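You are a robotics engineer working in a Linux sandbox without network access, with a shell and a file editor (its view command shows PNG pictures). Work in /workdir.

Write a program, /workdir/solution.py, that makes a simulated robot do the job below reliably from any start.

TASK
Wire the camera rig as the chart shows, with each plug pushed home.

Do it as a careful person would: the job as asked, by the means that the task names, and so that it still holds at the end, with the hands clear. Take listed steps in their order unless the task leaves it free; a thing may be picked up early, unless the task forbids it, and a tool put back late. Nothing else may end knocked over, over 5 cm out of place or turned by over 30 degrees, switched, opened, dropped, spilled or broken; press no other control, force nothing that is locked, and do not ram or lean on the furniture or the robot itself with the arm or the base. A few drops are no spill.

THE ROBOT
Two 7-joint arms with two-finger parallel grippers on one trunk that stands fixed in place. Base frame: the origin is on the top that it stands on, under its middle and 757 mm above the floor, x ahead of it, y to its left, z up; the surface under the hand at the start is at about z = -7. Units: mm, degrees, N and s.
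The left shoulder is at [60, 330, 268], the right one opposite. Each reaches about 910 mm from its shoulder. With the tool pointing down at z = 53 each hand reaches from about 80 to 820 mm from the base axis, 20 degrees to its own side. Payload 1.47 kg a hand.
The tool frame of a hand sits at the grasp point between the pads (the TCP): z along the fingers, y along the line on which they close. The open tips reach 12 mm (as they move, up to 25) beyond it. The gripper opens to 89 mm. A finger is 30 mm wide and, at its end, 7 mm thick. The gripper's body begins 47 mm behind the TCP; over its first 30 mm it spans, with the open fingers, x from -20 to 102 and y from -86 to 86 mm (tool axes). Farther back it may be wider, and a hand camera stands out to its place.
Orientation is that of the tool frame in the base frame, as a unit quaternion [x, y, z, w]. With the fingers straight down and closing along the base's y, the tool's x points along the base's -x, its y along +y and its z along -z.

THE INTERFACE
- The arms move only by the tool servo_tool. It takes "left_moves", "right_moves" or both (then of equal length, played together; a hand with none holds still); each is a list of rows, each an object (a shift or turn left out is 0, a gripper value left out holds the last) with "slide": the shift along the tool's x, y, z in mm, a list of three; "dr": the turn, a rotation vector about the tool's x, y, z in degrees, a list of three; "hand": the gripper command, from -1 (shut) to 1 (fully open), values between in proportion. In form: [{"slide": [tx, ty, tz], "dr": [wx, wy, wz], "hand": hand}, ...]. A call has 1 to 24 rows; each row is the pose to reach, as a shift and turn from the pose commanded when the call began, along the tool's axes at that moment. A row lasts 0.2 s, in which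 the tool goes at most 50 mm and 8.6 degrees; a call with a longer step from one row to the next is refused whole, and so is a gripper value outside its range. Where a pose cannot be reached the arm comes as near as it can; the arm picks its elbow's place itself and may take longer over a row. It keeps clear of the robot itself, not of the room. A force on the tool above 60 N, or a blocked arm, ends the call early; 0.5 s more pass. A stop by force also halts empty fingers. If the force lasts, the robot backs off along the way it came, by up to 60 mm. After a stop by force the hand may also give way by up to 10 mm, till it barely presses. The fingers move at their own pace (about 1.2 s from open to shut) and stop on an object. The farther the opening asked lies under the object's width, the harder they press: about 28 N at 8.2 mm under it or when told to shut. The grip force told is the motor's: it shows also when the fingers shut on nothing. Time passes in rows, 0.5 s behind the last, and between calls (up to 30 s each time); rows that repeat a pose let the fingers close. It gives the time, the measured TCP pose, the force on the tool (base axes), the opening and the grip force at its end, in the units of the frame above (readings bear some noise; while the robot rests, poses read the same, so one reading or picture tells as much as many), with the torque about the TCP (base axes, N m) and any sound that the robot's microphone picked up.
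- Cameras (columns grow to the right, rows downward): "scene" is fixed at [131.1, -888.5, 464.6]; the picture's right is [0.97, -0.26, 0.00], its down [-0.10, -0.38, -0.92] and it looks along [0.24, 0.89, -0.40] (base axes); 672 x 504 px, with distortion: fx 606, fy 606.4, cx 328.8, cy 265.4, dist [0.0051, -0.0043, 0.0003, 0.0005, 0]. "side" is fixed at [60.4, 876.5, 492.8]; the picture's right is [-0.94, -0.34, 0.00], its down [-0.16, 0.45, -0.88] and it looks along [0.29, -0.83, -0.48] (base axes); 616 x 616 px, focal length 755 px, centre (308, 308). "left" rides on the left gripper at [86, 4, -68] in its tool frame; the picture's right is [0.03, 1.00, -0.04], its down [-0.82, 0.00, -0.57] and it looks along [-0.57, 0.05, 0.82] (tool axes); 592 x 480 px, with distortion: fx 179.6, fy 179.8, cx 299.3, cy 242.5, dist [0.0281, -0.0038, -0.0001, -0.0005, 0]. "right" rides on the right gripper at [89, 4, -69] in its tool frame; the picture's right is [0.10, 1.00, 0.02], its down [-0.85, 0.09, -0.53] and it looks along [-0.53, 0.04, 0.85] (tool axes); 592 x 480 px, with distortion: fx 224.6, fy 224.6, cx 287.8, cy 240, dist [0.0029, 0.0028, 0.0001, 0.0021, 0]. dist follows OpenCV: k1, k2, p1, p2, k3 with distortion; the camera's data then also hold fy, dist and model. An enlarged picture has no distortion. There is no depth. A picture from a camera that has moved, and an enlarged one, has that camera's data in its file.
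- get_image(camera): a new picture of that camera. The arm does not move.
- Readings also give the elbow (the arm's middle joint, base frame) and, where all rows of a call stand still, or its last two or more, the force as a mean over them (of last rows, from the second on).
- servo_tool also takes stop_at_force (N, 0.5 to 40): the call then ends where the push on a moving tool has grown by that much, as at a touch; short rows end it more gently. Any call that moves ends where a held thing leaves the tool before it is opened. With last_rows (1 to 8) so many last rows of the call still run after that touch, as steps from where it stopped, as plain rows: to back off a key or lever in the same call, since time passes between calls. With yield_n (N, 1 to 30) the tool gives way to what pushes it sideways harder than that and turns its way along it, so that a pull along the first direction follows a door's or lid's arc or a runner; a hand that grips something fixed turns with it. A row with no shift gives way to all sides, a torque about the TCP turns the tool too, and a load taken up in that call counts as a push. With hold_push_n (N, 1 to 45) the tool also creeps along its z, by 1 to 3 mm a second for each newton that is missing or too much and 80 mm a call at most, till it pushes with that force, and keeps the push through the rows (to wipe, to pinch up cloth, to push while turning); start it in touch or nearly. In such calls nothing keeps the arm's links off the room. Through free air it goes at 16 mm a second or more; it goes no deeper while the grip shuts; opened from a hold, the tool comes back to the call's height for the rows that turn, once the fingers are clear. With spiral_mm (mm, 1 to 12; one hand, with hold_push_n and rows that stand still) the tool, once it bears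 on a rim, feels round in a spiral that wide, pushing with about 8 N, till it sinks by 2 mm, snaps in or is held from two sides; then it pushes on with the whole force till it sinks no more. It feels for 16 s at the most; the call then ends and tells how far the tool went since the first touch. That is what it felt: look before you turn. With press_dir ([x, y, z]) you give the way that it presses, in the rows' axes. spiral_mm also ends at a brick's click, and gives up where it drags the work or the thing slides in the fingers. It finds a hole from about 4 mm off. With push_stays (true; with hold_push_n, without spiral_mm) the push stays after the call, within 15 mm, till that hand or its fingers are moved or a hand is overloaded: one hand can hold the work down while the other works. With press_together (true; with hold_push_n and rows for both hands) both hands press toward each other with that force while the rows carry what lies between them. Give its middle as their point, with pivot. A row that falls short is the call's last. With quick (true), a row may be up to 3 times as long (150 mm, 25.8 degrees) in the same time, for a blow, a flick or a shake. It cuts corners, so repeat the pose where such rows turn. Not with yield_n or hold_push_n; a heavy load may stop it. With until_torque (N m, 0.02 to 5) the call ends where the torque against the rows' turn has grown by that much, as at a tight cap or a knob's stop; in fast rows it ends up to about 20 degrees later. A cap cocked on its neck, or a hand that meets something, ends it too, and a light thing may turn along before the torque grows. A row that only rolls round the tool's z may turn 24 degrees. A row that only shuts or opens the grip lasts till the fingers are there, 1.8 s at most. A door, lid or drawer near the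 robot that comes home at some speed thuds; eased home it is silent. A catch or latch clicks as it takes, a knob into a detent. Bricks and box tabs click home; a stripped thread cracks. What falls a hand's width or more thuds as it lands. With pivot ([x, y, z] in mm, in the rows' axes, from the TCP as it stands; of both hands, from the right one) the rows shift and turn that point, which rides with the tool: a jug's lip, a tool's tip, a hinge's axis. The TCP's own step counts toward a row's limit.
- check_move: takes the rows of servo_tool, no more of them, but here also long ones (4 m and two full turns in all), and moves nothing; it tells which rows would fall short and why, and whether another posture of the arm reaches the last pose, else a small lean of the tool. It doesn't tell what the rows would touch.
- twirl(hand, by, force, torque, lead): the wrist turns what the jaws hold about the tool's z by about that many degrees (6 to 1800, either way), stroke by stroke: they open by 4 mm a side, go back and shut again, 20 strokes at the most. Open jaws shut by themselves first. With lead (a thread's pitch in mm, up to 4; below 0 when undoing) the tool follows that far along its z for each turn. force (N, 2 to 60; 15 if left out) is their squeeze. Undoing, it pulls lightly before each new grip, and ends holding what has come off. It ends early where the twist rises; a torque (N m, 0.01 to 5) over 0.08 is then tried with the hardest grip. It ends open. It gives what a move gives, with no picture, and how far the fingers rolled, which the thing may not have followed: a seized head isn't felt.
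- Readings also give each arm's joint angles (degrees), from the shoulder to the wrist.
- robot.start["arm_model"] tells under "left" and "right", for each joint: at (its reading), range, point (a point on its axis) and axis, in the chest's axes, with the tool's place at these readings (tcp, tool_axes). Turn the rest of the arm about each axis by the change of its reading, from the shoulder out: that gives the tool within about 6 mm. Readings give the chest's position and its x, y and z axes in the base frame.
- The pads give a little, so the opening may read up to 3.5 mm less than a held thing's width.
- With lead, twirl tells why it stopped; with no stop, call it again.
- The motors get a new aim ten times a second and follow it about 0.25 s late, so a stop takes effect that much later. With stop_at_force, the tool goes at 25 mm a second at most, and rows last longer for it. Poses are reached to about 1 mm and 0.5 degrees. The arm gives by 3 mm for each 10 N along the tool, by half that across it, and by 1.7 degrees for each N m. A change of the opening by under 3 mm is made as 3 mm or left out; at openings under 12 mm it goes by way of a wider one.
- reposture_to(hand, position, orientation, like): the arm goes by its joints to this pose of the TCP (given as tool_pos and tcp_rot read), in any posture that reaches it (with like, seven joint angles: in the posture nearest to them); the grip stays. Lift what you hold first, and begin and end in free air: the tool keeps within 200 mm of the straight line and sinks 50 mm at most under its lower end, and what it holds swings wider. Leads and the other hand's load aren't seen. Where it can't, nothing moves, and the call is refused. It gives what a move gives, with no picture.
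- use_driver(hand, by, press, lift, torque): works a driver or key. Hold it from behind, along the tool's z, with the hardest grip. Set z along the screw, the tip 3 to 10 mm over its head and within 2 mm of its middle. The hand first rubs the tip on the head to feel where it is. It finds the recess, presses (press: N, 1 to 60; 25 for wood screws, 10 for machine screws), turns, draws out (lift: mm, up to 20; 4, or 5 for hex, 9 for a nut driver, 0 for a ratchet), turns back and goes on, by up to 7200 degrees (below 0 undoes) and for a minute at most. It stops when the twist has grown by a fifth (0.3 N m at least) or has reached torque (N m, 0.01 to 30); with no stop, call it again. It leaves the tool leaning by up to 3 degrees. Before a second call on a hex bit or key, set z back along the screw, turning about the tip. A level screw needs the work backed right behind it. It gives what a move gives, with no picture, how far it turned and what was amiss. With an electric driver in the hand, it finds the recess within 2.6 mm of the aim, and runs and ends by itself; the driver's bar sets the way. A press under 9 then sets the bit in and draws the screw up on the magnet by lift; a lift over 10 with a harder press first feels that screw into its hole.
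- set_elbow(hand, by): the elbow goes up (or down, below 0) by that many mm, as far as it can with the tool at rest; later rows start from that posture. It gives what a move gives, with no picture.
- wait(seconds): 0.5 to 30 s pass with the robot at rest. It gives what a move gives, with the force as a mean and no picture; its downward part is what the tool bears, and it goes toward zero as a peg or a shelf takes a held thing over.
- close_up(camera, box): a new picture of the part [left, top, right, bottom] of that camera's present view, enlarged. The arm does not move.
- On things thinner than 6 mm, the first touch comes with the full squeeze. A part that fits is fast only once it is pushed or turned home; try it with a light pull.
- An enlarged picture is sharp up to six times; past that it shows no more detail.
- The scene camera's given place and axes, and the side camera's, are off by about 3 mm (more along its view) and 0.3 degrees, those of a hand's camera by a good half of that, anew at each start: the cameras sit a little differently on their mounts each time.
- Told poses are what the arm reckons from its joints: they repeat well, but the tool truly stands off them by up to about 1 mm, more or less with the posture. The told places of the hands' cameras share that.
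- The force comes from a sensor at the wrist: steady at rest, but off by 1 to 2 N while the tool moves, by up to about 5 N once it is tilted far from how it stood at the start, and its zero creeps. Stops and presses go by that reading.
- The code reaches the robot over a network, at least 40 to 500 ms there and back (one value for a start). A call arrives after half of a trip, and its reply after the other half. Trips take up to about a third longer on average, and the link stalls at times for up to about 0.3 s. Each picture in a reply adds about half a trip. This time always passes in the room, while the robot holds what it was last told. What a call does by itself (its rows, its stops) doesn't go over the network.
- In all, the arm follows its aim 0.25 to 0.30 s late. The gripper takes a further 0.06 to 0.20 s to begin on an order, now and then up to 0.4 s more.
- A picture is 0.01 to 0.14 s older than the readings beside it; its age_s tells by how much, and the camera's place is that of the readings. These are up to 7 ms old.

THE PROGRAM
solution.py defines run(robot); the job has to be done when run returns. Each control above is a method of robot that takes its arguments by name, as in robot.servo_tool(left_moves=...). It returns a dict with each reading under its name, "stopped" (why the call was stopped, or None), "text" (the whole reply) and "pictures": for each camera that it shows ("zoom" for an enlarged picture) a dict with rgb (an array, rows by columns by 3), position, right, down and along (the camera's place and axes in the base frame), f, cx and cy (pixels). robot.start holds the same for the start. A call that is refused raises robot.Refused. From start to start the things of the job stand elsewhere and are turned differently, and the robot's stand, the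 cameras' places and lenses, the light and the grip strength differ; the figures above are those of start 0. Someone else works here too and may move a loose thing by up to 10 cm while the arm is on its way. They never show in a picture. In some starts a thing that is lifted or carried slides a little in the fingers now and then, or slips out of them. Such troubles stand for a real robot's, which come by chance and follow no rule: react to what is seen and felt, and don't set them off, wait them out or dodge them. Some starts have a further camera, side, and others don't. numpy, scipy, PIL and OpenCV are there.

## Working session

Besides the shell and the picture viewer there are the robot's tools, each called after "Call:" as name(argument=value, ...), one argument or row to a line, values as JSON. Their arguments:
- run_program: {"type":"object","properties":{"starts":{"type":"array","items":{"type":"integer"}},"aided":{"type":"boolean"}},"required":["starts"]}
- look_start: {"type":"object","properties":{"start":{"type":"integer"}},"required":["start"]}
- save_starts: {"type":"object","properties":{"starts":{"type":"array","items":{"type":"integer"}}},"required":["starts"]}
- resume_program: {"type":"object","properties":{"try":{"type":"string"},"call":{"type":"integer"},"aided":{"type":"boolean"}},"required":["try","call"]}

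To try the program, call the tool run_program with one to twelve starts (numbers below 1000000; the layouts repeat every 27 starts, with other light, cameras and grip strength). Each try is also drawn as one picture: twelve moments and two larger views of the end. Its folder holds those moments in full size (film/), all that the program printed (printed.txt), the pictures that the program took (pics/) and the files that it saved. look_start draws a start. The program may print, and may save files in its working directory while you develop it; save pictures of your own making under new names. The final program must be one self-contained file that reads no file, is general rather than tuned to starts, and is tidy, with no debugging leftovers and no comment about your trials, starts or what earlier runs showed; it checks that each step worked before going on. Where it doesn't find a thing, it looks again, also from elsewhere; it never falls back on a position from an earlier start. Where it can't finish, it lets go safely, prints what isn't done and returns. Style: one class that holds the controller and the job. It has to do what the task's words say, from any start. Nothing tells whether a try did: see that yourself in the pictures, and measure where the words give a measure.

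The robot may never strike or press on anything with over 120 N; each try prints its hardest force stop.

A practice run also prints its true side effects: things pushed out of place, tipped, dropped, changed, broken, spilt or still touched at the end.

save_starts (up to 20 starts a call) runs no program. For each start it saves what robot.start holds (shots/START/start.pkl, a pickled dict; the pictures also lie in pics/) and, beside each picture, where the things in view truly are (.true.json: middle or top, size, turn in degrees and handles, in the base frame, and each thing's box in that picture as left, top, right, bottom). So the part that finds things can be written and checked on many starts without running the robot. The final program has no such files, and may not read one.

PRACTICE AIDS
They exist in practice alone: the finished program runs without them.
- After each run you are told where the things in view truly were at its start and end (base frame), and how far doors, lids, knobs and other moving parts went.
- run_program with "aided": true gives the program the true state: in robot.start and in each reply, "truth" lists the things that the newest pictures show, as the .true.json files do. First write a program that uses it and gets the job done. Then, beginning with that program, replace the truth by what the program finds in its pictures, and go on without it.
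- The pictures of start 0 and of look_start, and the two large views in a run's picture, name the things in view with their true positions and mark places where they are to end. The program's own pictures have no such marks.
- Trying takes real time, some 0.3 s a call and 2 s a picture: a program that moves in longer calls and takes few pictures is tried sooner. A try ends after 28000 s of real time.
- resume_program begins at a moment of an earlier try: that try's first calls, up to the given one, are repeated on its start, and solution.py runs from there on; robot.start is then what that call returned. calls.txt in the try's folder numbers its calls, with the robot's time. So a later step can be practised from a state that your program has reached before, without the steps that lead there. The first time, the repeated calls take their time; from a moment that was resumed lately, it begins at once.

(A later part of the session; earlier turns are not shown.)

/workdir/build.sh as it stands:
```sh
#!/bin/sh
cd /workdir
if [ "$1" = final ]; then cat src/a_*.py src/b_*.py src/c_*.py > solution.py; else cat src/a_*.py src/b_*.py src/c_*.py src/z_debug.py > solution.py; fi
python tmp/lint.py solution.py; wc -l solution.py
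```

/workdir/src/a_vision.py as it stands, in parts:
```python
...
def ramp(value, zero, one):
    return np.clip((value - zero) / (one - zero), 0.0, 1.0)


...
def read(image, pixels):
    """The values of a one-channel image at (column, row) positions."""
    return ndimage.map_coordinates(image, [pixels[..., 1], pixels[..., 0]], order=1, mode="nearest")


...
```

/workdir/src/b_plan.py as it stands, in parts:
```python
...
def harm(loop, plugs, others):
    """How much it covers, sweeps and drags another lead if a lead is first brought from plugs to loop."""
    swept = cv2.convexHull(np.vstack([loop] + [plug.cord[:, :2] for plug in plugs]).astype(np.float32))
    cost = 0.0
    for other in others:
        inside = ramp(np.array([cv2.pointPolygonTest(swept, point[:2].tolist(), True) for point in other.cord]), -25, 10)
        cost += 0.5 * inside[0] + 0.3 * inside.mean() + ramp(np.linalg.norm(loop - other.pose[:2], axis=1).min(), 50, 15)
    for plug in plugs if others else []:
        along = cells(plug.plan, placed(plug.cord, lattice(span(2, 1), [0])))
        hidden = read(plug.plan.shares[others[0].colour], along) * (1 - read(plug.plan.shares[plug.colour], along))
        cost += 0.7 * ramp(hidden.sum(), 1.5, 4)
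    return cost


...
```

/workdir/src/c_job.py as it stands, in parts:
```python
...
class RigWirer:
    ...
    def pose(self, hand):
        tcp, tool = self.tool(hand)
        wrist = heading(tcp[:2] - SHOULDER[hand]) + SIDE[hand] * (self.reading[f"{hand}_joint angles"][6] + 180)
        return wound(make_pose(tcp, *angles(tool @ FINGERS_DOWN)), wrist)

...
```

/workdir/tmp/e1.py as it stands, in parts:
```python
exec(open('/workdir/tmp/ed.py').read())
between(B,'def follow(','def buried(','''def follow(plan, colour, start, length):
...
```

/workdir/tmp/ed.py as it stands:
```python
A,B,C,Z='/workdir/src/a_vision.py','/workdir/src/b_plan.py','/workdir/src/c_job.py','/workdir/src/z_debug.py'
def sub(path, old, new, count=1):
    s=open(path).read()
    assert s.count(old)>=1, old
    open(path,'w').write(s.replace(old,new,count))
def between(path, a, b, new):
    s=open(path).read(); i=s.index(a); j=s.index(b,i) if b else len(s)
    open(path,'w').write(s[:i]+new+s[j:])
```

View /workdir/tmp/a.png

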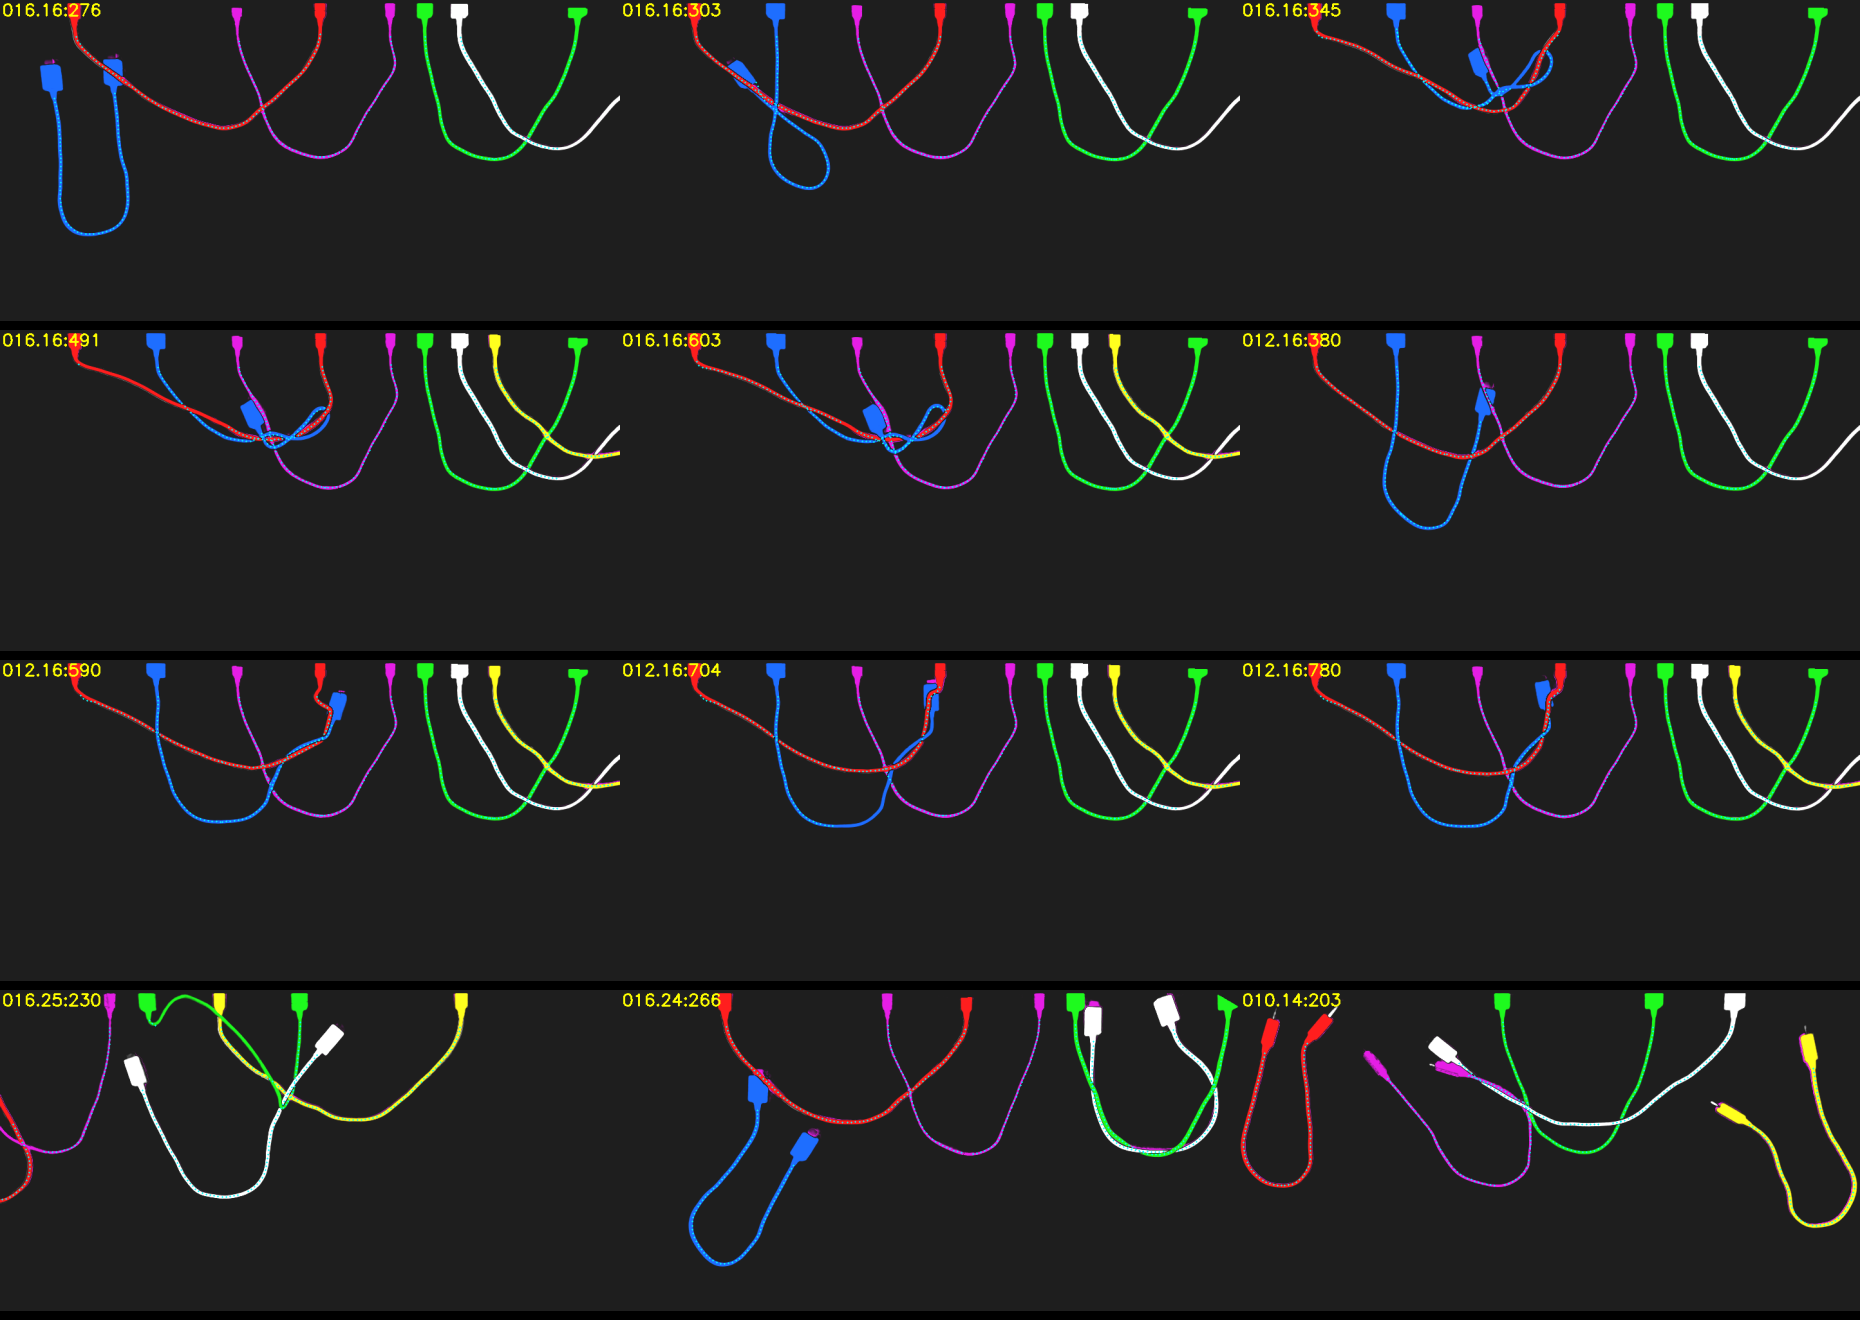

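```bash
cd /workdir && awk 'length>120{print FILENAME": "$0}' src/[a-c]*.py
```

```text
src/a_vision.py:     return {**shares, "white": grey * ramp(light, -0.05, 0.2), "black": np.maximum(grey * ramp(light, -0.2, -0.5), dark)}
src/b_plan.py:     points = [placed(flat(pose), lattice([-back], np.linspace(-half, half, 5))) for back, half in zip(body, half_widths)]
src/b_plan.py:         inside = ramp(np.array([cv2.pointPolygonTest(swept, point[:2].tolist(), True) for point in other.cord]), -25, 10)
src/b_plan.py:         cost += 0.5 * inside[0] + 0.3 * inside.mean() + ramp(np.linalg.norm(loop - other.pose[:2], axis=1).min(), 50, 15)
src/c_job.py:         views = [self.picture(hand, self.from_rig(lattice([depth - 220, depth + 110], across, [0]))) for across in edges]
src/c_job.py:         grips = [(trouble, self.body_grip(plug.pose), "body", 0), (trouble + 4, self.corner_grip(plug.pose), "corner", 0)]
```

```bash
cd /workdir && cat > tmp/e2.py <<'E'
exec(open('/workdir/tmp/ed.py').read())
sub(A,'''    return {**shares, "white": grey * ramp(light, -0.05, 0.2), "black": np.maximum(grey * ramp(light, -0.2, -0.5), dark)}
''','''    shares["white"] = grey * ramp(light, -0.05, 0.2)
    shares["black"] = np.maximum(grey * ramp(light, -0.2, -0.5), dark)
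    return shares
''')
sub(B,'''half, 5))) for back, half in zip(body, half_widths)]''','''half, 5)))
              for back, half in zip(body, half_widths)]''')
between(B,'        inside = ramp(np.array([cv2.point','    for plug in plugs if others','''        depths = np.array([cv2.pointPolygonTest(swept, point[:2].tolist(), True) for point in other.cord])
        inside, clearance = ramp(depths, -25, 10), np.linalg.norm(loop - other.pose[:2], axis=1).min()
        cost += 0.5 * inside[0] + 0.3 * inside.mean() + ramp(clearance, 50, 15)
''')
sub(C,'''across, [0]))) for across in edges]''','''across, [0])))
                 for across in edges]''')
sub(C,'''"body", 0), (trouble + 4''','''"body", 0),
                 (trouble + 4''')
E
python tmp/e2.py; ./build.sh; cp -r src tmp/src_017
```

```text
1575 solution.py
```

Call:
run_program(
  starts=[43,51,52,41,40,32,33,34,35,37,39,54],
)

```text
start 43: the program ran to its end; ended at 942 s after 407 calls; force stops 0; side effects: none; picture: runs/017_start43/film.png
truly, at the start (base frame, mm): red lead middle [261.0, 224.0, 1.0]; red plug middle [391.0, 267.0, 4.0], turned -90.0 degrees; red plug middle [391.0, 179.0, 4.0], turned -90.0 degrees; blue lead middle [220.0, 477.0, 1.0]; blue plug middle [332.0, 535.0, 4.0], turned -77.0 degrees; blue plug middle [346.0, 460.0, 4.0], turned -84.0 degrees; black lead middle [296.0, 159.0, 2.0]; black plug middle [425.0, 208.0, 4.0], turned -98.0 degrees; black plug middle [378.0, 152.0, 4.0], turned -41.0 degrees; green lead middle [290.0, -165.0, 1.0]; green plug middle [444.0, -148.0, 4.0], turned -75.0 degrees; green plug middle [351.0, -80.0, 4.0], turned -66.0 degrees; white lead middle [311.0, 28.0, 1.0]; white plug middle [413.0, -48.0, 4.0],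 turned -97.0 degrees; white plug middle [442.0, 56.0, 4.0], turned -114.0 degrees; yellow lead middle [333.0, -311.0, 1.0]
truly, at the end (base frame, mm): red lead middle [338.0, 339.0, 13.0]; red plug middle [426.0, 496.0, 30.0], turned -84.0 degrees; red plug middle [456.0, 210.0, 30.0], turned -84.0 degrees; blue lead middle [331.0, 273.0, 13.0]; blue plug middle [426.0, 401.0, 29.0], turned -84.0 degrees; blue plug middle [451.0, 169.0, 30.0], turned -85.0 degrees; black lead middle [334.0, 204.0, 11.0]; black plug middle [436.0, 306.0, 30.0], turned -84.0 degrees; black plug middle [455.0, 128.0, 30.0], turned -85.0 degrees; green lead middle [355.0, -12.0, 12.0]; green plug middle [480.0, -91.0, 30.0], turned -85.0 degrees; green plug middle [461.0, 87.0, 30.0], turned -84.0 degrees; white lead middle [370.0, -83.0, 14.0]; white plug middle [488.0, -185.0, 30.0], turned -85.0 degrees; white plug middle [464.0, 46.0, 30.0], turned -83.0 degrees; yellow lead middle [388.0, -145.0, 16.0]
All twelve plugs are home.

start 51: the program ran to its end; ended at 1923 s after 901 calls; force stops 0; side effects: none; picture: runs/017_start51/film.png
truly, at the start (base frame, mm): red lead middle [273.0, 199.0, -6.0]; red plug middle [411.0, 203.0, -2.0], turned -107.0 degrees; red plug middle [385.0, 119.0, -2.0], turned -107.0 degrees; blue lead middle [323.0, 491.0, -6.0]; blue plug middle [443.0, 423.0, -2.0], turned -122.0 degrees; blue plug middle [345.0, 368.0, -2.0], turned -155.0 degrees; black lead middle [245.0, 115.0, -5.0]; black plug middle [318.0, 176.0, -2.0], turned -111.0 degrees; black plug middle [399.0, 60.0, -2.0], turned -96.0 degrees; green lead middle [143.0, -46.0, -6.0]; green plug middle [224.0, -128.0, -2.0], turned -97.0 degrees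; green plug middle [291.0, -39.0, -2.0], turned -110.0 degrees; white lead middle [256.0, -43.0, -3.0]; white plug middle [368.0, -95.0, -2.0], turned -98.0 degrees; white plug middle [380.0, -8.0, -2.0], turned -98.0 degrees; yellow lead middle [88.0, -207.0, -6.0]
truly, at the end (base frame, mm): red lead middle [401.0, 305.0, 7.0]; red plug middle [539.0, 412.0, 25.0], turned -105.0 degrees; red plug middle [467.0, 137.0, 25.0], turned -105.0 degrees; blue lead middle [371.0, 242.0, 8.0]; blue plug middle [505.0, 322.0, 25.0], turned -103.0 degrees; blue plug middle [446.0, 100.0, 24.0], turned -108.0 degrees; black lead middle [348.0, 175.0, 6.0]; black plug middle [482.0, 231.0, 24.0], turned -105.0 degrees; black plug middle [435.0, 59.0, 24.0], turned -106.0 degrees; green lead middle [290.0, -43.0, 7.0]; green plug middle [381.0, -156.0, 25.0], turned -106.0 degrees; green plug middle [427.0, 17.0, 25.0], turned -104.0 degrees; white lead middle [280.0, -117.0, 9.0]; white plug middle [354.0, -246.0, 24.0], turned -107.0 degrees; white plug middle [414.0, -24.0, 25.0], turned -104.0 degrees; yellow lead middle [225.0, -84.0, 1.0]
Not done: no plug is home in LOAD CELL.

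start 52: the program ran to its end; ended at 1085 s after 577 calls; force stops 0; side effects: none; picture: runs/017_start52/film.png
truly, at the start (base frame, mm): red lead middle [292.0, 202.0, 3.0]; red plug middle [381.0, 286.0, 6.0], turned -76.0 degrees; red plug middle [444.0, 217.0, 6.0], turned -69.0 degrees; blue lead middle [255.0, 436.0, 3.0]; blue plug middle [380.0, 386.0, 6.0], turned -125.0 degrees; blue plug middle [323.0, 345.0, 6.0], turned -137.0 degrees; black lead middle [277.0, 72.0, 3.0]; black plug middle [399.0, 112.0, 6.0], turned -94.0 degrees; black plug middle [398.0, 24.0, 6.0], turned -93.0 degrees; green lead middle [255.0, -140.0, 3.0]; green plug middle [370.0, -216.0, 6.0], turned -102.0 degrees; green plug middle [371.0, -144.0, 6.0], turned -121.0 degrees; white lead middle [265.0, 11.0, 3.0]; white plug middle [392.0, -14.0, 6.0], turned -82.0 degrees; white plug middle [379.0, 73.0, 6.0], turned -83.0 degrees; yellow lead middle [223.0, -261.0, 3.0]
truly, at the end (base frame, mm): red lead middle [371.0, 253.0, 16.0]; red plug middle [491.0, 379.0, 33.0], turned -95.0 degrees; red plug middle [464.0, 98.0, 33.0], turned -96.0 degrees; blue lead middle [353.0, 180.0, 18.0]; blue plug middle [472.0, 286.0, 35.0], turned -96.0 degrees; blue plug middle [450.0, 56.0, 33.0], turned -96.0 degrees; black lead middle [341.0, 113.0, 14.0]; black plug middle [464.0, 191.0, 33.0], turned -95.0 degrees; black plug middle [447.0, 14.0, 33.0], turned -97.0 degrees; green lead middle [320.0, -106.0, 14.0]; green plug middle [428.0, -207.0, 33.0], turned -96.0 degrees; green plug middle [445.0, -30.0, 33.0], turned -95.0 degrees; white lead middle [320.0, -177.0, 17.0]; white plug middle [417.0, -302.0, 33.0], turned -96.0 degrees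; white plug middle [439.0, -72.0, 33.0], turned -95.0 degrees; yellow lead middle [330.0, -245.0, 18.0]
A step was broken off: row 1 steps farther than a row can; nothing moved
All twelve plugs are home.

start 41: the program ran to its end; ended at 1287 s after 610 calls; force stops 0; side effects: none; picture: runs/017_start41/film.png
truly, at the start (base frame, mm): red lead middle [351.0, 126.0, -7.0]; red plug middle [476.0, 123.0, -4.0], turned -112.0 degrees; red plug middle [468.0, 49.0, -4.0], turned -138.0 degrees; blue lead middle [360.0, 269.0, -7.0]; blue plug middle [482.0, 340.0, -4.0], turned -76.0 degrees; blue plug middle [477.0, 235.0, -4.0], turned -78.0 degrees; black lead middle [284.0, -32.0, -5.0]; black plug middle [412.0, 0.0, -4.0], turned -91.0 degrees; black plug middle [395.0, -45.0, -3.0], turned -78.0 degrees; green lead middle [238.0, -281.0, -7.0]; green plug middle [326.0, -338.0, -4.0], turned -95.0 degrees; green plug middle [368.0, -325.0, -4.0], turned -126.0 degrees; white lead middle [299.0, -82.0, -6.0]; white plug middle [423.0, -116.0, -4.0], turned -90.0 degrees; white plug middle [412.0, -76.0, -4.0], turned -106.0 degrees; yellow lead middle [206.0, -526.0, -7.0]
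truly, at the end (base frame, mm): red lead middle [408.0, 103.0, 7.0]; red plug middle [531.0, 235.0, 23.0], turned -98.0 degrees; red plug middle [489.0, -46.0, 23.0], turned -99.0 degrees; blue lead middle [382.0, 43.0, 7.0]; blue plug middle [507.0, 142.0, 23.0], turned -99.0 degrees; blue plug middle [473.0, -86.0, 23.0], turned -98.0 degrees; black lead middle [370.0, -21.0, 3.0]; black plug middle [493.0, 49.0, 23.0], turned -99.0 degrees; black plug middle [467.0, -128.0, 23.0], turned -98.0 degrees; green lead middle [334.0, -242.0, 2.0]; green plug middle [436.0, -347.0, 23.0], turned -99.0 degrees; green plug middle [461.0, -171.0, 23.0], turned -98.0 degrees; white lead middle [333.0, -297.0, 4.0]; white plug middle [419.0, -439.0, 22.0], turned -103.0 degrees; white plug middle [453.0, -212.0, 22.0], turned -98.0 degrees; yellow lead middle [331.0, -378.0, 6.0]
All twelve plugs are home.

start 40: the program ran to its end; ended at 835 s after 430 calls; force stops 0; side effects: none; picture: runs/017_start40/film.png
truly, at the start (base frame, mm): red lead middle [192.0, 203.0, -7.0]; red plug middle [324.0, 268.0, -3.0], turned -84.0 degrees; red plug middle [311.0, 191.0, -3.0], turned -64.0 degrees; blue lead middle [188.0, 236.0, -6.0]; blue plug middle [254.0, 330.0, -3.0], turned -58.0 degrees; blue plug middle [335.0, 247.0, -3.0], turned -75.0 degrees; black lead middle [158.0, 37.0, -7.0]; black plug middle [250.0, 75.0, -3.0], turned -114.0 degrees; black plug middle [286.0, 56.0, -3.0], turned -57.0 degrees; green lead middle [204.0, -190.0, -6.0]; green plug middle [338.0, -120.0, -3.0], turned -49.0 degrees; green plug middle [203.0, -64.0, -2.0], turned -38.0 degrees; white lead middle [211.0, -65.0, -7.0]; white plug middle [338.0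, -86.0, -3.0], turned -79.0 degrees; white plug middle [322.0, 1.0, -3.0], turned -79.0 degrees; yellow lead middle [335.0, -252.0, -7.0]
truly, at the end (base frame, mm): red lead middle [273.0, 253.0, 8.0]; red plug middle [362.0, 409.0, 23.0], turned -83.0 degrees; red plug middle [394.0, 126.0, 24.0], turned -84.0 degrees; blue lead middle [269.0, 187.0, 5.0]; blue plug middle [363.0, 313.0, 23.0], turned -83.0 degrees; blue plug middle [389.0, 83.0, 24.0], turned -84.0 degrees; black lead middle [270.0, 116.0, 7.0]; black plug middle [374.0, 219.0, 23.0], turned -84.0 degrees; black plug middle [394.0, 41.0, 24.0], turned -83.0 degrees; green lead middle [297.0, -109.0, 4.0]; green plug middle [419.0, -178.0, 23.0], turned -84.0 degrees; green plug middle [400.0, -1.0, 23.0], turned -82.0 degrees; white lead middle [308.0, -167.0, 9.0]; white plug middle [429.0, -272.0, 23.0], turned -84.0 degrees; white plug middle [403.0, -42.0, 25.0], turned -84.0 degrees; yellow lead middle [329.0, -237.0, 6.0]
All twelve plugs are home.

start 32: the program ran to its end; ended at 2686 s after 1279 calls; force stops 0; side effects: none; picture: runs/017_start32/film.png
truly, at the start (base frame, mm): red lead middle [288.0, 182.0, -3.0]; red plug middle [399.0, 263.0, 0.0], turned -72.0 degrees; red plug middle [426.0, 180.0, 0.0], turned -72.0 degrees; blue lead middle [227.0, 275.0, -3.0]; blue plug middle [270.0, 403.0, 0.0], turned -46.0 degrees; blue plug middle [359.0, 307.0, 0.0], turned -37.0 degrees; black lead middle [295.0, 51.0, -2.0]; black plug middle [443.0, 106.0, 0.0], turned -80.0 degrees; black plug middle [372.0, 30.0, 0.0], turned -58.0 degrees; green lead middle [308.0, -255.0, -3.0]; green plug middle [437.0, -237.0, 0.0], turned -62.0 degrees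; green plug middle [396.0, -159.0, 0.0], turned -62.0 degrees; white lead middle [277.0, 40.0, 0.0]; white plug middle [370.0, -50.0, 0.0], turned -104.0 degrees; white plug middle [415.0, 79.0, 0.0], turned -91.0 degrees; yellow lead middle [266.0, -407.0, -3.0]
truly, at the end (base frame, mm): red lead middle [377.0, 247.0, 10.0]; red plug middle [460.0, 418.0, 26.0], turned -86.0 degrees; red plug middle [477.0, 131.0, 26.0], turned -86.0 degrees; blue lead middle [359.0, 209.0, 10.0]; blue plug middle [456.0, 323.0, 26.0], turned -86.0 degrees; blue plug middle [470.0, 90.0, 27.0], turned -87.0 degrees; black lead middle [389.0, 80.0, 15.0]; black plug middle [462.0, 227.0, 26.0], turned -82.0 degrees; black plug middle [473.0, 48.0, 26.0], turned -85.0 degrees; green lead middle [386.0, -125.0, 9.0]; green plug middle [488.0, -171.0, 26.0], turned -86.0 degrees; green plug middle [477.0, 8.0, 26.0], turned -86.0 degrees; white lead middle [352.0, -135.0, 4.0]; white plug middle [492.0, -265.0, 26.0], turned -88.0 degrees; white plug middle [383.0, 25.0, 1.0], turned -73.0 degrees; yellow lead middle [394.0, -221.0, 10.0]
Not done: no plug is home in USB 2.

start 33: the program ran to its end; ended at 723 s after 369 calls; force stops 0; side effects: none; picture: runs/017_start33/film.png
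truly, at the start (base frame, mm): red lead middle [205.0, 87.0, -5.0]; red plug middle [348.0, 96.0, -1.0], turned -100.0 degrees; red plug middle [323.0, 57.0, -1.0], turned -85.0 degrees; blue lead middle [176.0, 206.0, -5.0]; blue plug middle [286.0, 286.0, -1.0], turned -74.0 degrees; blue plug middle [277.0, 233.0, -1.0], turned -40.0 degrees; black lead middle [256.0, -96.0, -5.0]; black plug middle [373.0, -72.0, -1.0], turned -91.0 degrees; black plug middle [378.0, -91.0, -1.0], turned -75.0 degrees; green lead middle [299.0, -320.0, -5.0]; green plug middle [419.0, -320.0, -1.0], turned -126.0 degrees; green plug middle [396.0, -252.0, -1.0], turned -54.0 degrees; white lead middle [305.0, -176.0, -5.0]; white plug middle [432.0, -204.0, -1.0], turned -83.0 degrees; white plug middle [421.0, -117.0, -1.0], turned -83.0 degrees; yellow lead middle [361.0, -515.0, -5.0]
truly, at the end (base frame, mm): red lead middle [326.0, 143.0, 8.0]; red plug middle [394.0, 310.0, 26.0], turned -76.0 degrees; red plug middle [464.0, 37.0, 26.0], turned -76.0 degrees; blue lead middle [339.0, 128.0, 9.0]; blue plug middle [405.0, 216.0, 26.0], turned -80.0 degrees; blue plug middle [462.0, -6.0, 26.0], turned -82.0 degrees; black lead middle [341.0, 10.0, 9.0]; black plug middle [431.0, 123.0, 26.0], turned -76.0 degrees; black plug middle [476.0, -49.0, 26.0], turned -76.0 degrees; green lead middle [412.0, -233.0, 8.0]; green plug middle [532.0, -264.0, 26.0], turned -75.0 degrees; green plug middle [487.0, -92.0, 26.0], turned -75.0 degrees; white lead middle [417.0, -260.0, 10.0]; white plug middle [552.0, -355.0, 26.0], turned -81.0 degrees; white plug middle [496.0, -134.0, 27.0], turned -75.0 degrees; yellow lead middle [445.0, -334.0, 12.0]
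All twelve plugs are home.

start 34: the program ran to its end; ended at 817 s after 435 calls; force stops 0; side effects: none; picture: runs/017_start34/film.png
truly, at the start (base frame, mm): red lead middle [220.0, 84.0, -3.0]; red plug middle [342.0, 150.0, 1.0], turned -89.0 degrees; red plug middle [341.0, 100.0, 1.0], turned -57.0 degrees; blue lead middle [236.0, 258.0, -3.0]; blue plug middle [347.0, 277.0, 1.0], turned -101.0 degrees; blue plug middle [362.0, 196.0, 1.0], turned -106.0 degrees; black lead middle [334.0, -9.0, -2.0]; black plug middle [417.0, 89.0, 1.0], turned -51.0 degrees; black plug middle [476.0, -38.0, 1.0], turned -78.0 degrees; green lead middle [235.0, -141.0, -2.0]; green plug middle [367.0, -127.0, 1.0], turned -55.0 degrees; green plug middle [327.0, -63.0, 1.0], turned -82.0 degrees; white lead middle [331.0, -39.0, -3.0]; white plug middle [466.0, -63.0, 1.0], turned -75.0 degrees; white plug middle [422.0, 27.0, 1.0], turned -115.0 degrees; yellow lead middle [383.0, -419.0, -3.0]
truly, at the end (base frame, mm): red lead middle [338.0, 260.0, 13.0]; red plug middle [415.0, 427.0, 27.0], turned -80.0 degrees; red plug middle [465.0, 146.0, 27.0], turned -80.0 degrees; blue lead middle [339.0, 213.0, 9.0]; blue plug middle [422.0, 332.0, 27.0], turned -80.0 degrees; blue plug middle [463.0, 103.0, 27.0], turned -82.0 degrees; black lead middle [340.0, 139.0, 10.0]; black plug middle [439.0, 238.0, 27.0], turned -79.0 degrees; black plug middle [470.0, 62.0, 27.0], turned -80.0 degrees; green lead middle [380.0, -87.0, 9.0]; green plug middle [510.0, -155.0, 27.0], turned -80.0 degrees; green plug middle [479.0, 20.0, 27.0], turned -78.0 degrees; white lead middle [401.0, -158.0, 9.0]; white plug middle [525.0, -249.0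, 27.0], turned -81.0 degrees; white plug middle [485.0, -21.0, 27.0], turned -79.0 degrees; yellow lead middle [421.0, -218.0, 12.0]
All twelve plugs are home.

start 35: the program ran to its end; ended at 873 s after 464 calls; force stops 0; side effects: none; picture: runs/017_start35/film.png
truly, at the start (base frame, mm): red lead middle [284.0, 45.0, -4.0]; red plug middle [427.0, 106.0, 0.0], turned -62.0 degrees; red plug middle [379.0, 42.0, 0.0], turned -43.0 degrees; blue lead middle [329.0, 302.0, -4.0]; blue plug middle [466.0, 233.0, 0.0], turned -136.0 degrees; blue plug middle [358.0, 204.0, 0.0], turned -129.0 degrees; black lead middle [339.0, -47.0, -4.0]; black plug middle [446.0, 24.0, 0.0], turned -71.0 degrees; black plug middle [464.0, -48.0, 0.0], turned -85.0 degrees; green lead middle [213.0, -224.0, -2.0]; green plug middle [329.0, -295.0, 0.0], turned -94.0 degrees; green plug middle [340.0, -176.0, 0.0], turned -102.0 degrees; white lead middle [256.0, -157.0, -4.0]; white plug middle [365.0, -214.0, 0.0], turned -90.0 degrees; white plug middle [382.0, -102.0, 0.0], turned -60.0 degrees; yellow lead middle [243.0, -330.0, -4.0]
truly, at the end (base frame, mm): red lead middle [408.0, 124.0, 9.0]; red plug middle [537.0, 250.0, 27.0], turned -100.0 degrees; red plug middle [489.0, -31.0, 26.0], turned -100.0 degrees; blue lead middle [396.0, 73.0, 10.0]; blue plug middle [511.0, 158.0, 26.0], turned -100.0 degrees; blue plug middle [471.0, -70.0, 27.0], turned -101.0 degrees; black lead middle [365.0, -9.0, 9.0]; black plug middle [495.0, 64.0, 26.0], turned -99.0 degrees; black plug middle [464.0, -112.0, 26.0], turned -101.0 degrees; green lead middle [328.0, -224.0, 8.0]; green plug middle [427.0, -330.0, 26.0], turned -101.0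 degrees; green plug middle [458.0, -154.0, 26.0], turned -100.0 degrees; white lead middle [324.0, -286.0, 9.0]; white plug middle [409.0, -423.0, 26.0], turned -101.0 degrees; white plug middle [449.0, -195.0, 26.0], turned -99.0 degrees; yellow lead middle [321.0, -360.0, 10.0]
All twelve plugs are home.

start 37: the program ran to its end; ended at 856 s after 452 calls; force stops 0; side effects: none; picture: runs/017_start37/film.png
truly, at the start (base frame, mm): red lead middle [227.0, 308.0, -3.0]; red plug middle [366.0, 370.0, -1.0], turned -75.0 degrees; red plug middle [341.0, 308.0, -1.0], turned -62.0 degrees; blue lead middle [343.0, 526.0, -5.0]; blue plug middle [475.0, 458.0, -1.0], turned -131.0 degrees; blue plug middle [391.0, 452.0, -1.0], turned -103.0 degrees; black lead middle [258.0, 209.0, -3.0]; black plug middle [387.0, 220.0, -1.0], turned -113.0 degrees; black plug middle [351.0, 109.0, -1.0], turned -114.0 degrees; green lead middle [207.0, -14.0, -5.0]; green plug middle [261.0, -106.0, -1.0], turned -157.0 degrees; green plug middle [317.0, -98.0, -1.0], turned -128.0 degrees; white lead middle [241.0, -15.0, -2.0]; white plug middle [377.0, -32.0, -1.0], turned -78.0 degrees; white plug middle [337.0, 71.0, -1.0], turned -65.0 degrees; yellow lead middle [96.0, -197.0, -5.0]
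truly, at the end (base frame, mm): red lead middle [374.0, 360.0, 8.0]; red plug middle [504.0, 475.0, 26.0], turned -101.0 degrees; red plug middle [452.0, 199.0, 26.0], turned -101.0 degrees; blue lead middle [347.0, 288.0, 9.0]; blue plug middle [476.0, 383.0, 26.0], turned -100.0 degrees; blue plug middle [434.0, 158.0, 26.0], turned -101.0 degrees; black lead middle [331.0, 225.0, 7.0]; black plug middle [459.0, 290.0, 26.0], turned -100.0 degrees; black plug middle [426.0, 115.0, 26.0], turned -101.0 degrees; green lead middle [288.0, -13.0, 8.0]; green plug middle [385.0, -103.0, 26.0], turned -101.0 degrees; green plug middle [419.0, 72.0, 26.0], turned -100.0 degrees; white lead middle [310.0, -47.0, 19.0]; white plug middle [365.0, -195.0, 27.0], turned -103.0 degrees; white plug middle [409.0, 29.0, 26.0], turned -101.0 degrees; yellow lead middle [278.0, -129.0, 10.0]
All twelve plugs are home.

start 39: the program ran to its end; ended at 721 s after 353 calls; force stops 0; side effects: none; picture: runs/017_start39/film.png
truly, at the start (base frame, mm): red lead middle [225.0, 301.0, -4.0]; red plug middle [327.0, 398.0, -1.0], turned -63.0 degrees; red plug middle [369.0, 285.0, -1.0], turned -84.0 degrees; blue lead middle [288.0, 406.0, -5.0]; blue plug middle [409.0, 424.0, -1.0], turned -95.0 degrees; blue plug middle [402.0, 336.0, -1.0], turned -95.0 degrees; black lead middle [263.0, 170.0, -5.0]; black plug middle [366.0, 185.0, -1.0], turned -121.0 degrees; black plug middle [384.0, 78.0, -1.0], turned -111.0 degrees; green lead middle [261.0, -112.0, -5.0]; green plug middle [358.0, -207.0, -1.0], turned -122.0 degrees; green plug middle [379.0, -133.0, -1.0], turned -117.0 degrees; white lead middle [272.0, -3.0, -5.0]; white plug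 middle [373.0, -50.0, -1.0], turned -88.0 degrees; white plug middle [406.0, -3.0, -1.0], turned -99.0 degrees; yellow lead middle [159.0, -199.0, -5.0]
truly, at the end (base frame, mm): red lead middle [360.0, 341.0, 13.0]; red plug middle [472.0, 484.0, 25.0], turned -92.0 degrees; red plug middle [460.0, 199.0, 25.0], turned -93.0 degrees; blue lead middle [351.0, 296.0, 10.0]; blue plug middle [457.0, 390.0, 25.0], turned -92.0 degrees; blue plug middle [447.0, 160.0, 26.0], turned -97.0 degrees; black lead middle [352.0, 186.0, 14.0]; black plug middle [454.0, 295.0, 25.0], turned -92.0 degrees; black plug middle [447.0, 116.0, 25.0], turned -92.0 degrees; green lead middle [325.0, -12.0, 7.0]; green plug middle [438.0, -104.0, 25.0], turned -93.0 degrees; green plug middle [446.0, 74.0, 25.0], turned -90.0 degrees; white lead middle [329.0, -76.0, 8.0]; white plug middle [431.0, -198.0, 25.0], turned -95.0 degrees; white plug middle [442.0, 32.0, 25.0], turned -91.0 degrees; yellow lead middle [339.0, -149.0, 9.0]
All twelve plugs are home.

start 54: the program ran to its end; ended at 868 s after 474 calls; force stops 0; side effects: none; picture: runs/017_start54/film.png
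truly, at the start (base frame, mm): red lead middle [126.0, 148.0, -4.0]; red plug middle [199.0, 220.0, -1.0], turned -82.0 degrees; red plug middle [258.0, 219.0, -1.0], turned -50.0 degrees; blue lead middle [234.0, 322.0, -4.0]; blue plug middle [257.0, 426.0, -1.0], turned -42.0 degrees; blue plug middle [336.0, 420.0, -1.0], turned -28.0 degrees; black lead middle [190.0, -5.0, -4.0]; black plug middle [287.0, 83.0, -1.0], turned -44.0 degrees; black plug middle [291.0, 36.0, -1.0], turned -42.0 degrees; green lead middle [190.0, -141.0, -3.0]; green plug middle [279.0, -211.0, -1.0], turned -91.0 degrees; green plug middle [339.0, -86.0, -1.0], turned -79.0 degrees; white lead middle [240.0, -98.0, -4.0]; white plug middle [368.0, -113.0, -1.0], turned -77.0 degrees; white plug middle [348.0, -27.0, -1.0], turned -77.0 degrees; yellow lead middle [265.0, -340.0, -4.0]
truly, at the end (base frame, mm): red lead middle [299.0, 279.0, 8.0]; red plug middle [393.0, 429.0, 26.0], turned -85.0 degrees; red plug middle [417.0, 145.0, 26.0], turned -86.0 degrees; blue lead middle [293.0, 209.0, 8.0]; blue plug middle [391.0, 333.0, 26.0], turned -84.0 degrees; blue plug middle [410.0, 103.0, 26.0], turned -86.0 degrees; black lead middle [338.0, 128.0, 21.0]; black plug middle [399.0, 238.0, 26.0], turned -83.0 degrees; black plug middle [413.0, 60.0, 25.0], turned -85.0 degrees; green lead middle [309.0, -81.0, 8.0]; green plug middle [433.0, -159.0, 26.0], turned -86.0 degrees; green plug middle [418.0, 19.0, 26.0], turned -85.0 degrees; white lead middle [321.0, -146.0, 9.0]; white plug middle [438.0, -254.0, 26.0], turned -86.0 degrees; white plug middle [420.0, -23.0, 26.0], turned -85.0 degrees; yellow lead middle [338.0, -213.0, 10.0]
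All twelve plugs are home.
```

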